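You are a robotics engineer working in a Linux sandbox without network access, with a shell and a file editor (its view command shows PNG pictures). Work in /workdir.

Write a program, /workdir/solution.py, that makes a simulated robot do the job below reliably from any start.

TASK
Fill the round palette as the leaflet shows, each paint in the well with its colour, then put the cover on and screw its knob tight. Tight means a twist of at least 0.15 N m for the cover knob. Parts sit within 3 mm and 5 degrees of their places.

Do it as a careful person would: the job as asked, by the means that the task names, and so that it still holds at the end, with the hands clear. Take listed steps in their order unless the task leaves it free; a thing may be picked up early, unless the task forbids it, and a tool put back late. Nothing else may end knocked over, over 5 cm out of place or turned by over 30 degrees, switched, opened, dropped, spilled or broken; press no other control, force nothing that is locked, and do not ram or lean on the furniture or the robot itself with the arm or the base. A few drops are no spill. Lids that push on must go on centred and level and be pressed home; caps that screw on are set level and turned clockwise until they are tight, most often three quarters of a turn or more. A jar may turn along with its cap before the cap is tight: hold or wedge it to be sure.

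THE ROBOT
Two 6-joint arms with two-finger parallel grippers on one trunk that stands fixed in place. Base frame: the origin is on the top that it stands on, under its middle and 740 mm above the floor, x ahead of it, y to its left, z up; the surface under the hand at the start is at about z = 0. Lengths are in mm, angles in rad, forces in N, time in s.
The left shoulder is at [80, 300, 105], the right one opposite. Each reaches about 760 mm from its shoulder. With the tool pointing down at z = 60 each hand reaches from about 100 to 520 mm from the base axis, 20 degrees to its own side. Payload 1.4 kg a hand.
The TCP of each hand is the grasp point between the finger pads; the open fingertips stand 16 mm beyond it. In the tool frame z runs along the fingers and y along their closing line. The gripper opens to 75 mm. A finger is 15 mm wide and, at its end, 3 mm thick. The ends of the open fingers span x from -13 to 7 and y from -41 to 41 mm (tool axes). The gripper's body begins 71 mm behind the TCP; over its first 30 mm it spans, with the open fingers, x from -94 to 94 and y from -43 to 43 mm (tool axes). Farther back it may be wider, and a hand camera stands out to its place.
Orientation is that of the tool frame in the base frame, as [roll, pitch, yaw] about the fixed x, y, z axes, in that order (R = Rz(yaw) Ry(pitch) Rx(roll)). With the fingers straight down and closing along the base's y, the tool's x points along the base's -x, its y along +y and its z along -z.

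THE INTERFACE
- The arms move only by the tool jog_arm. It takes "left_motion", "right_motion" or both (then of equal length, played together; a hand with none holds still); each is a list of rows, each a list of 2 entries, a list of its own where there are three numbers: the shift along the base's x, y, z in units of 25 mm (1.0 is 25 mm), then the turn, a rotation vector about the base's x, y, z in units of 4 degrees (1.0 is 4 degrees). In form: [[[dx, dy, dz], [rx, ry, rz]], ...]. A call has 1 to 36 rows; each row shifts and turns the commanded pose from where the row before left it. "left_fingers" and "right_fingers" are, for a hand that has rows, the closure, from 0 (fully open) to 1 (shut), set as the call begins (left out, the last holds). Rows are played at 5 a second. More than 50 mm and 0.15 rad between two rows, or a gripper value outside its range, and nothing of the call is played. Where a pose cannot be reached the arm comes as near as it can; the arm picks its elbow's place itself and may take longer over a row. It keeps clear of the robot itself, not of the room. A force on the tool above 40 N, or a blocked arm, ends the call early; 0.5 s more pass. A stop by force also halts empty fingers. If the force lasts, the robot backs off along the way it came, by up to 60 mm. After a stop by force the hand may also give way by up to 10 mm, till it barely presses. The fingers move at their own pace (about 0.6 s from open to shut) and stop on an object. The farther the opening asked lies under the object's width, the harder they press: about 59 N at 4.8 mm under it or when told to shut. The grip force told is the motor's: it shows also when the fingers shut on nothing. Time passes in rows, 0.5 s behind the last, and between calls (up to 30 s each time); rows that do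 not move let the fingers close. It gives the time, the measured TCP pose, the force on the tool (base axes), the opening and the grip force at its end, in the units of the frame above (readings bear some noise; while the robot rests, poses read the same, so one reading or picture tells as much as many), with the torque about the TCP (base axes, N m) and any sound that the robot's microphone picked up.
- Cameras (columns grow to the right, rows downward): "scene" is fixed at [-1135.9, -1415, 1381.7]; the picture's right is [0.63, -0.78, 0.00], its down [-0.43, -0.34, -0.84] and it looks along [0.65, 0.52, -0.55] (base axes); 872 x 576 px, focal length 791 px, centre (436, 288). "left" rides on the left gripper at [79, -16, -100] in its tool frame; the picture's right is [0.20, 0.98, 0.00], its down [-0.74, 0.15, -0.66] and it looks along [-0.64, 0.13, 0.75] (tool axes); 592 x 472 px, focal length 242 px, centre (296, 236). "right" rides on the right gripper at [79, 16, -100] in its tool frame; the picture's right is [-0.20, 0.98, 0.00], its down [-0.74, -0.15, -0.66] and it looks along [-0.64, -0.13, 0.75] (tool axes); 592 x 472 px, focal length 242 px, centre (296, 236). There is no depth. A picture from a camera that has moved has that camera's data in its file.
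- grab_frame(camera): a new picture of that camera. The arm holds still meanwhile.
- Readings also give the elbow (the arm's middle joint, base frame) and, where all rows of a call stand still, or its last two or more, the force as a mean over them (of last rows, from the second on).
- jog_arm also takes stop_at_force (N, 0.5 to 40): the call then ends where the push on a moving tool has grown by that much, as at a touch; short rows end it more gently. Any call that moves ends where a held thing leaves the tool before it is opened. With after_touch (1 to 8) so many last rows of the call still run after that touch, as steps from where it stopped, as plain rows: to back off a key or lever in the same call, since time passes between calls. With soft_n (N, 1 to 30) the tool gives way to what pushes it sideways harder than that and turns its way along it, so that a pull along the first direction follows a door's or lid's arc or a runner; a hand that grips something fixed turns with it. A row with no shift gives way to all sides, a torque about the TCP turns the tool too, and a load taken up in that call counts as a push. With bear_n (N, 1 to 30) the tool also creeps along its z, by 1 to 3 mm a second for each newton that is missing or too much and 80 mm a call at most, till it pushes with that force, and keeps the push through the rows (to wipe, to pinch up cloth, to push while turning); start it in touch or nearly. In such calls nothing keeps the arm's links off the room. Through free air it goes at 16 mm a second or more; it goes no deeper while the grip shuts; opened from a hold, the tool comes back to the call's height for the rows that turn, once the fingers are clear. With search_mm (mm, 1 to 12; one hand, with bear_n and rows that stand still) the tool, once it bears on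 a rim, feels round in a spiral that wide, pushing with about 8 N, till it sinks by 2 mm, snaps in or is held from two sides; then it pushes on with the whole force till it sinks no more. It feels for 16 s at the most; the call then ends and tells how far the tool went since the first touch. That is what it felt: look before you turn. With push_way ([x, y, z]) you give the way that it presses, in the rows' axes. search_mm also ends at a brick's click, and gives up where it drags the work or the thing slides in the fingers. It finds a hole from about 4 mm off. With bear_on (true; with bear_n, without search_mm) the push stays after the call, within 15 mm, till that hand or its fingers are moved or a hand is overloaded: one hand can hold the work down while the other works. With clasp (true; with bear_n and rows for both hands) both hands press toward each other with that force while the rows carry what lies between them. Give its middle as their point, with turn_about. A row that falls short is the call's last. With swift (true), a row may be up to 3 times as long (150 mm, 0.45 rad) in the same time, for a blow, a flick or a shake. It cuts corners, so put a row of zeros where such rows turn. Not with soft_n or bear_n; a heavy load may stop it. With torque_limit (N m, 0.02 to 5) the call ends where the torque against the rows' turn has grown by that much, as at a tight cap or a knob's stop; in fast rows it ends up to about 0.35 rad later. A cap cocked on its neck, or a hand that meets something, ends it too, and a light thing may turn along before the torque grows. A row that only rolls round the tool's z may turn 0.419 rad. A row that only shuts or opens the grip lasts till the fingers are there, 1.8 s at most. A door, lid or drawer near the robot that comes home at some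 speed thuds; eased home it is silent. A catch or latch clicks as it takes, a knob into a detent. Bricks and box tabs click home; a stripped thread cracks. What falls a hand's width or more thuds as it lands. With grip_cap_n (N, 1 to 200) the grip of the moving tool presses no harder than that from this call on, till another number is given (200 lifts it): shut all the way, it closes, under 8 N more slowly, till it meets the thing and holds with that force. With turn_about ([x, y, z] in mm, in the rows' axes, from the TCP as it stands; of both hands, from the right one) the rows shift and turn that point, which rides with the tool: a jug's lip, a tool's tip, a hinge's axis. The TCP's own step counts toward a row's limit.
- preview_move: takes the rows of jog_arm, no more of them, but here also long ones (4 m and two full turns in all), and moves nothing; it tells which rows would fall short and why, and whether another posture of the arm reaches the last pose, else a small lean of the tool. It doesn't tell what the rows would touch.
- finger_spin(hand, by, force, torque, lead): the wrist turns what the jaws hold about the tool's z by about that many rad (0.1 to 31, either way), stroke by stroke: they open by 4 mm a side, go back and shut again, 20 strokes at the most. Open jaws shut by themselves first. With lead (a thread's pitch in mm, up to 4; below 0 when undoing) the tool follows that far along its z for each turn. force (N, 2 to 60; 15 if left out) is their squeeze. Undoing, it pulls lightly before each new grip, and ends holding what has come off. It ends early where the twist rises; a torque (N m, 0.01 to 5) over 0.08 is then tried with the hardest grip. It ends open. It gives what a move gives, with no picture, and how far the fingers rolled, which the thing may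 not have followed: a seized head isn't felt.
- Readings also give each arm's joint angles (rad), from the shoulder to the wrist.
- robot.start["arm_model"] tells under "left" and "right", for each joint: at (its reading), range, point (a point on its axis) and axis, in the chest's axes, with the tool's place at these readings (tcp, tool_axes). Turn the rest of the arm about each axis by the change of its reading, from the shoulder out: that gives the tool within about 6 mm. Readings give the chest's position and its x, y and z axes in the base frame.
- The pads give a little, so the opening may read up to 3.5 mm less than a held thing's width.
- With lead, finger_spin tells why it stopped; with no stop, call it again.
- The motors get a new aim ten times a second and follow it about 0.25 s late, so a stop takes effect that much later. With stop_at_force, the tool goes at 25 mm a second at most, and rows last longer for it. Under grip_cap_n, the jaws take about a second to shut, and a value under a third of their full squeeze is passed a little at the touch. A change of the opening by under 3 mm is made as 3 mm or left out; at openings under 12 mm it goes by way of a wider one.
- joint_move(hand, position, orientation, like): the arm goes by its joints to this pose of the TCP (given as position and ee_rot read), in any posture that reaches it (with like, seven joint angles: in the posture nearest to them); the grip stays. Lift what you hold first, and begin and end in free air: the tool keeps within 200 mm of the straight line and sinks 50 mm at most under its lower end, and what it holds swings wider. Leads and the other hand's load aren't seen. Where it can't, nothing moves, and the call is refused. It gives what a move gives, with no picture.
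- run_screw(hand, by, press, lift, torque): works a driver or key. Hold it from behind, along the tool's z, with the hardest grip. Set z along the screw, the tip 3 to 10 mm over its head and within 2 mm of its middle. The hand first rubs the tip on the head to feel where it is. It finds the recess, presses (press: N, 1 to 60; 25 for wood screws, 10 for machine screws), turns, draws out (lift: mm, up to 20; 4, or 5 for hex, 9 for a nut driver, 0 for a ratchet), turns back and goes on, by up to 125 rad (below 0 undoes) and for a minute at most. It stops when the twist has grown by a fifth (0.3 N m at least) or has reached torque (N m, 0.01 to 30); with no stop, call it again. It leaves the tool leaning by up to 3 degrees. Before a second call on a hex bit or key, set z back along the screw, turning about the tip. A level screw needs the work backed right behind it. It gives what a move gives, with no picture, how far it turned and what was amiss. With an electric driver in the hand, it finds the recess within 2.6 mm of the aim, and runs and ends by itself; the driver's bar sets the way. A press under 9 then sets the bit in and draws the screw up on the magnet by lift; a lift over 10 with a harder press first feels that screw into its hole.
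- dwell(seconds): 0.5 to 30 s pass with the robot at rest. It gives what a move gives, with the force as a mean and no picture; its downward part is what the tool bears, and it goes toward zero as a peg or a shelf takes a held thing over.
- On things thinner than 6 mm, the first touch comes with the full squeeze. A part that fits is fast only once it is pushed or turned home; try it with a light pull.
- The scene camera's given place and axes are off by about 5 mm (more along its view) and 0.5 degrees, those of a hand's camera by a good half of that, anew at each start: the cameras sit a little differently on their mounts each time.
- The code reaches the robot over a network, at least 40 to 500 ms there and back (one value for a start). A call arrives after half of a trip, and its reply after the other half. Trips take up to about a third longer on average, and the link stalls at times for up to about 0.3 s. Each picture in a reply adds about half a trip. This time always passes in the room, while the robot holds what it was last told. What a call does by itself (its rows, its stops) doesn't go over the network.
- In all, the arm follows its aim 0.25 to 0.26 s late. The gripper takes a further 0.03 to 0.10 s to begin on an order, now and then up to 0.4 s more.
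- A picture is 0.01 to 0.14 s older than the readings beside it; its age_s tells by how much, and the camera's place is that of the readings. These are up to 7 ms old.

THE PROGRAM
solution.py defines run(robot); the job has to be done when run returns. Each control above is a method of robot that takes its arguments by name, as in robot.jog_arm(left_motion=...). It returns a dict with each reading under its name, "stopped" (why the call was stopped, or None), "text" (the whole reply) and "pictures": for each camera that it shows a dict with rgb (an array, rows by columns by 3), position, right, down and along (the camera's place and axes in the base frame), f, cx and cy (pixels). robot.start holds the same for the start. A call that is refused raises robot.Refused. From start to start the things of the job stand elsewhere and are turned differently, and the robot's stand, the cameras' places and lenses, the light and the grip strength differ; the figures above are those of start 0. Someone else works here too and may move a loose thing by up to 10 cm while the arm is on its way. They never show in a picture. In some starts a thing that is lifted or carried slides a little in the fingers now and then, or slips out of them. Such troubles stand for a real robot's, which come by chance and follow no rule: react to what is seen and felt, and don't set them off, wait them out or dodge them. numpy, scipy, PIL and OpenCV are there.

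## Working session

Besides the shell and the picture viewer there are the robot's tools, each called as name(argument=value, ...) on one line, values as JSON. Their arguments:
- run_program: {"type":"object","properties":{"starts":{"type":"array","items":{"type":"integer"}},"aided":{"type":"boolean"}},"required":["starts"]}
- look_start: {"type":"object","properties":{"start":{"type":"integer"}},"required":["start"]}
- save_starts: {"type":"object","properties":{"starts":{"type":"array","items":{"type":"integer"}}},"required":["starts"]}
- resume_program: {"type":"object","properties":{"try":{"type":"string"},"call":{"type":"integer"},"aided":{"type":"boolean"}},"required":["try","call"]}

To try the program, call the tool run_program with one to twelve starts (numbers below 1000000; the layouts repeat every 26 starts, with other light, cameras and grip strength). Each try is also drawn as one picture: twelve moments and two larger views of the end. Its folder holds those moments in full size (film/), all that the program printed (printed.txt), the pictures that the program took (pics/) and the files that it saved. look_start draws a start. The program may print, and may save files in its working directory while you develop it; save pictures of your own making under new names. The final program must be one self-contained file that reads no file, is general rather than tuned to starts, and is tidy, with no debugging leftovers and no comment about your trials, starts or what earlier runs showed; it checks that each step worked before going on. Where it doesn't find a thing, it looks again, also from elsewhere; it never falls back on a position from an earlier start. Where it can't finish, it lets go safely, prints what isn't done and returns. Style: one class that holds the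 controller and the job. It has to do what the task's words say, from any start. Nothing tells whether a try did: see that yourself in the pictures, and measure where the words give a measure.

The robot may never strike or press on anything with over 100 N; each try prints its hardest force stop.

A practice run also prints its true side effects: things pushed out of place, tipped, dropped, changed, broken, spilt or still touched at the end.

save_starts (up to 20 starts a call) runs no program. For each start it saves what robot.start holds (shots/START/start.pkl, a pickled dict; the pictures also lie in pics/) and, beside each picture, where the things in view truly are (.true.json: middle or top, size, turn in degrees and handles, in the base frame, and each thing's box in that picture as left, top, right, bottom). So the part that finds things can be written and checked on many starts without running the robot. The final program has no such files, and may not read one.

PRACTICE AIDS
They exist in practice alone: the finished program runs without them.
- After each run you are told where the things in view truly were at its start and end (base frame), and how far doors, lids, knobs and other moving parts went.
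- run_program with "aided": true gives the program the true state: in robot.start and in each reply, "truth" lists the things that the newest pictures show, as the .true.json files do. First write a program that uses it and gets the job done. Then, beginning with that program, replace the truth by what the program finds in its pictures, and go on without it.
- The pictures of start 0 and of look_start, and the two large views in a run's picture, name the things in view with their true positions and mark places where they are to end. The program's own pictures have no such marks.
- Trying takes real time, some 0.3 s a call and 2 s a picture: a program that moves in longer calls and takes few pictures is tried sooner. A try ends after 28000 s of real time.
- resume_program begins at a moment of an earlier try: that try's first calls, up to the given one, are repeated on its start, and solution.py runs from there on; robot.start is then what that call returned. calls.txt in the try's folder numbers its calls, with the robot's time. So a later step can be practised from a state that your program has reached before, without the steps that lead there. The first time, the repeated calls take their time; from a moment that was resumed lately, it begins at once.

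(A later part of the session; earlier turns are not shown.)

View /workdir/tmp/a.png

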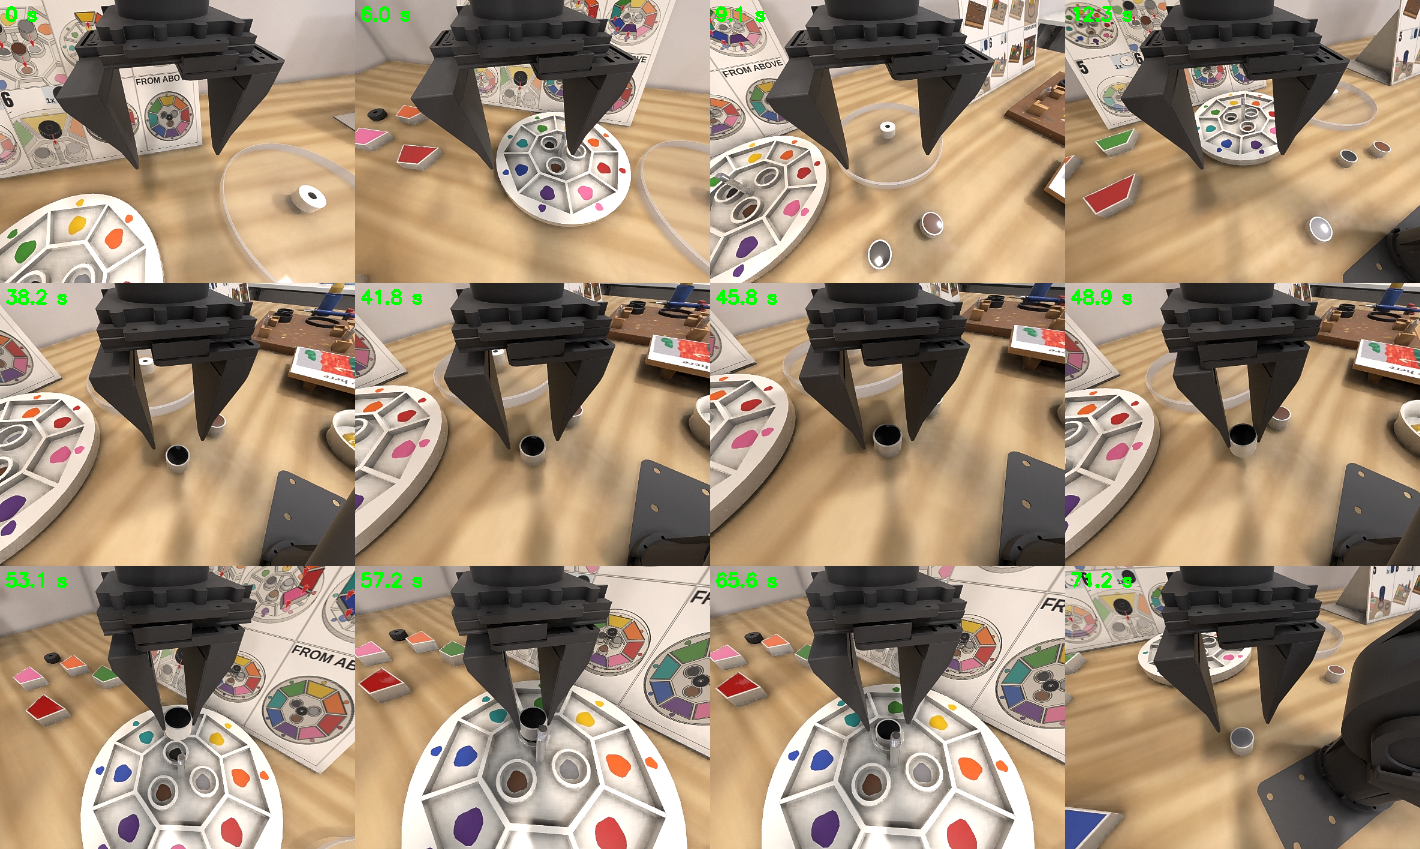

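View /workdir/runs/052_start131/film.png

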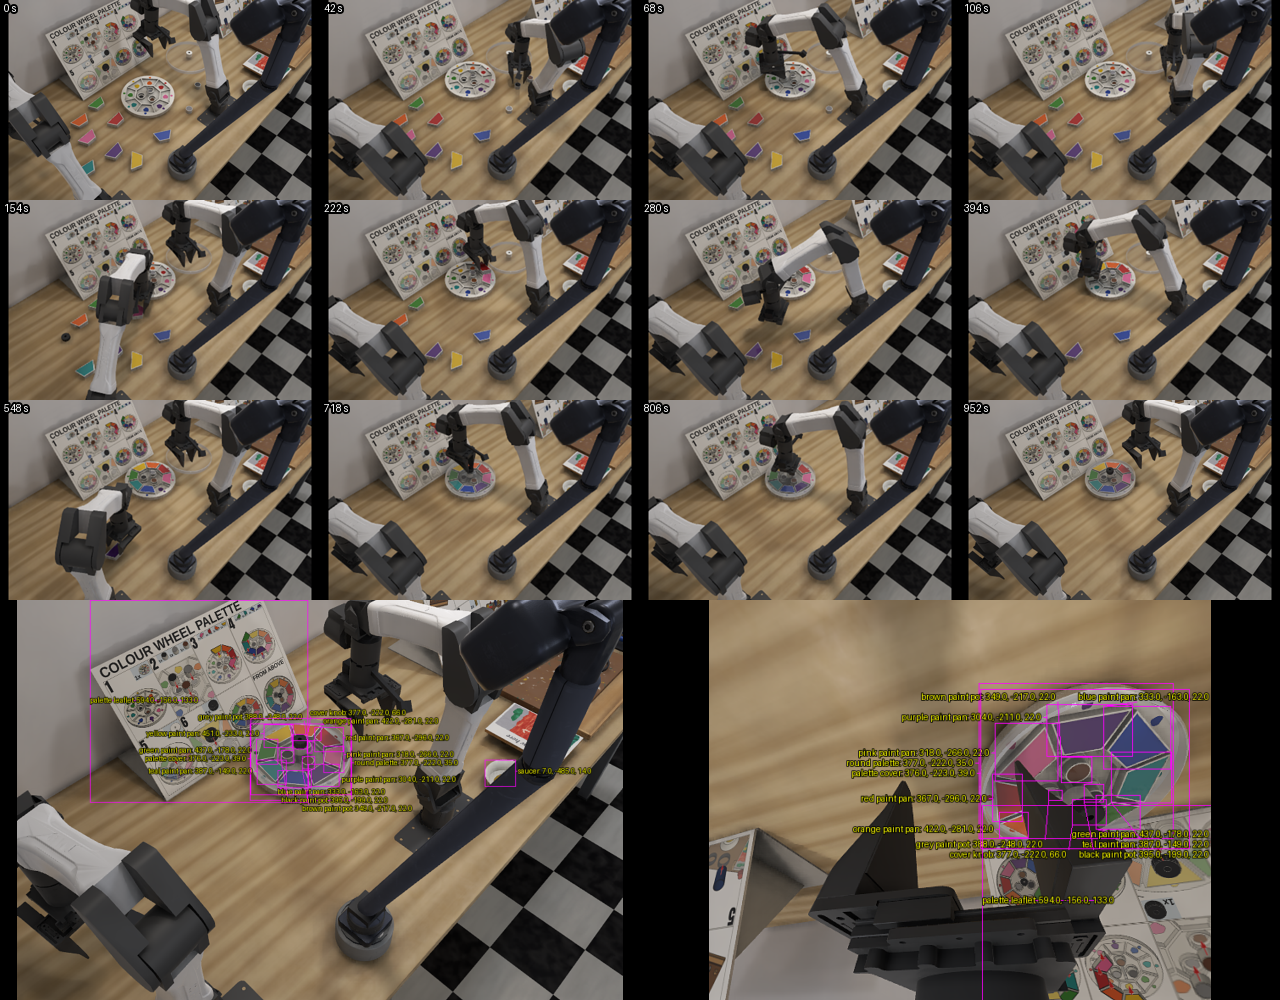

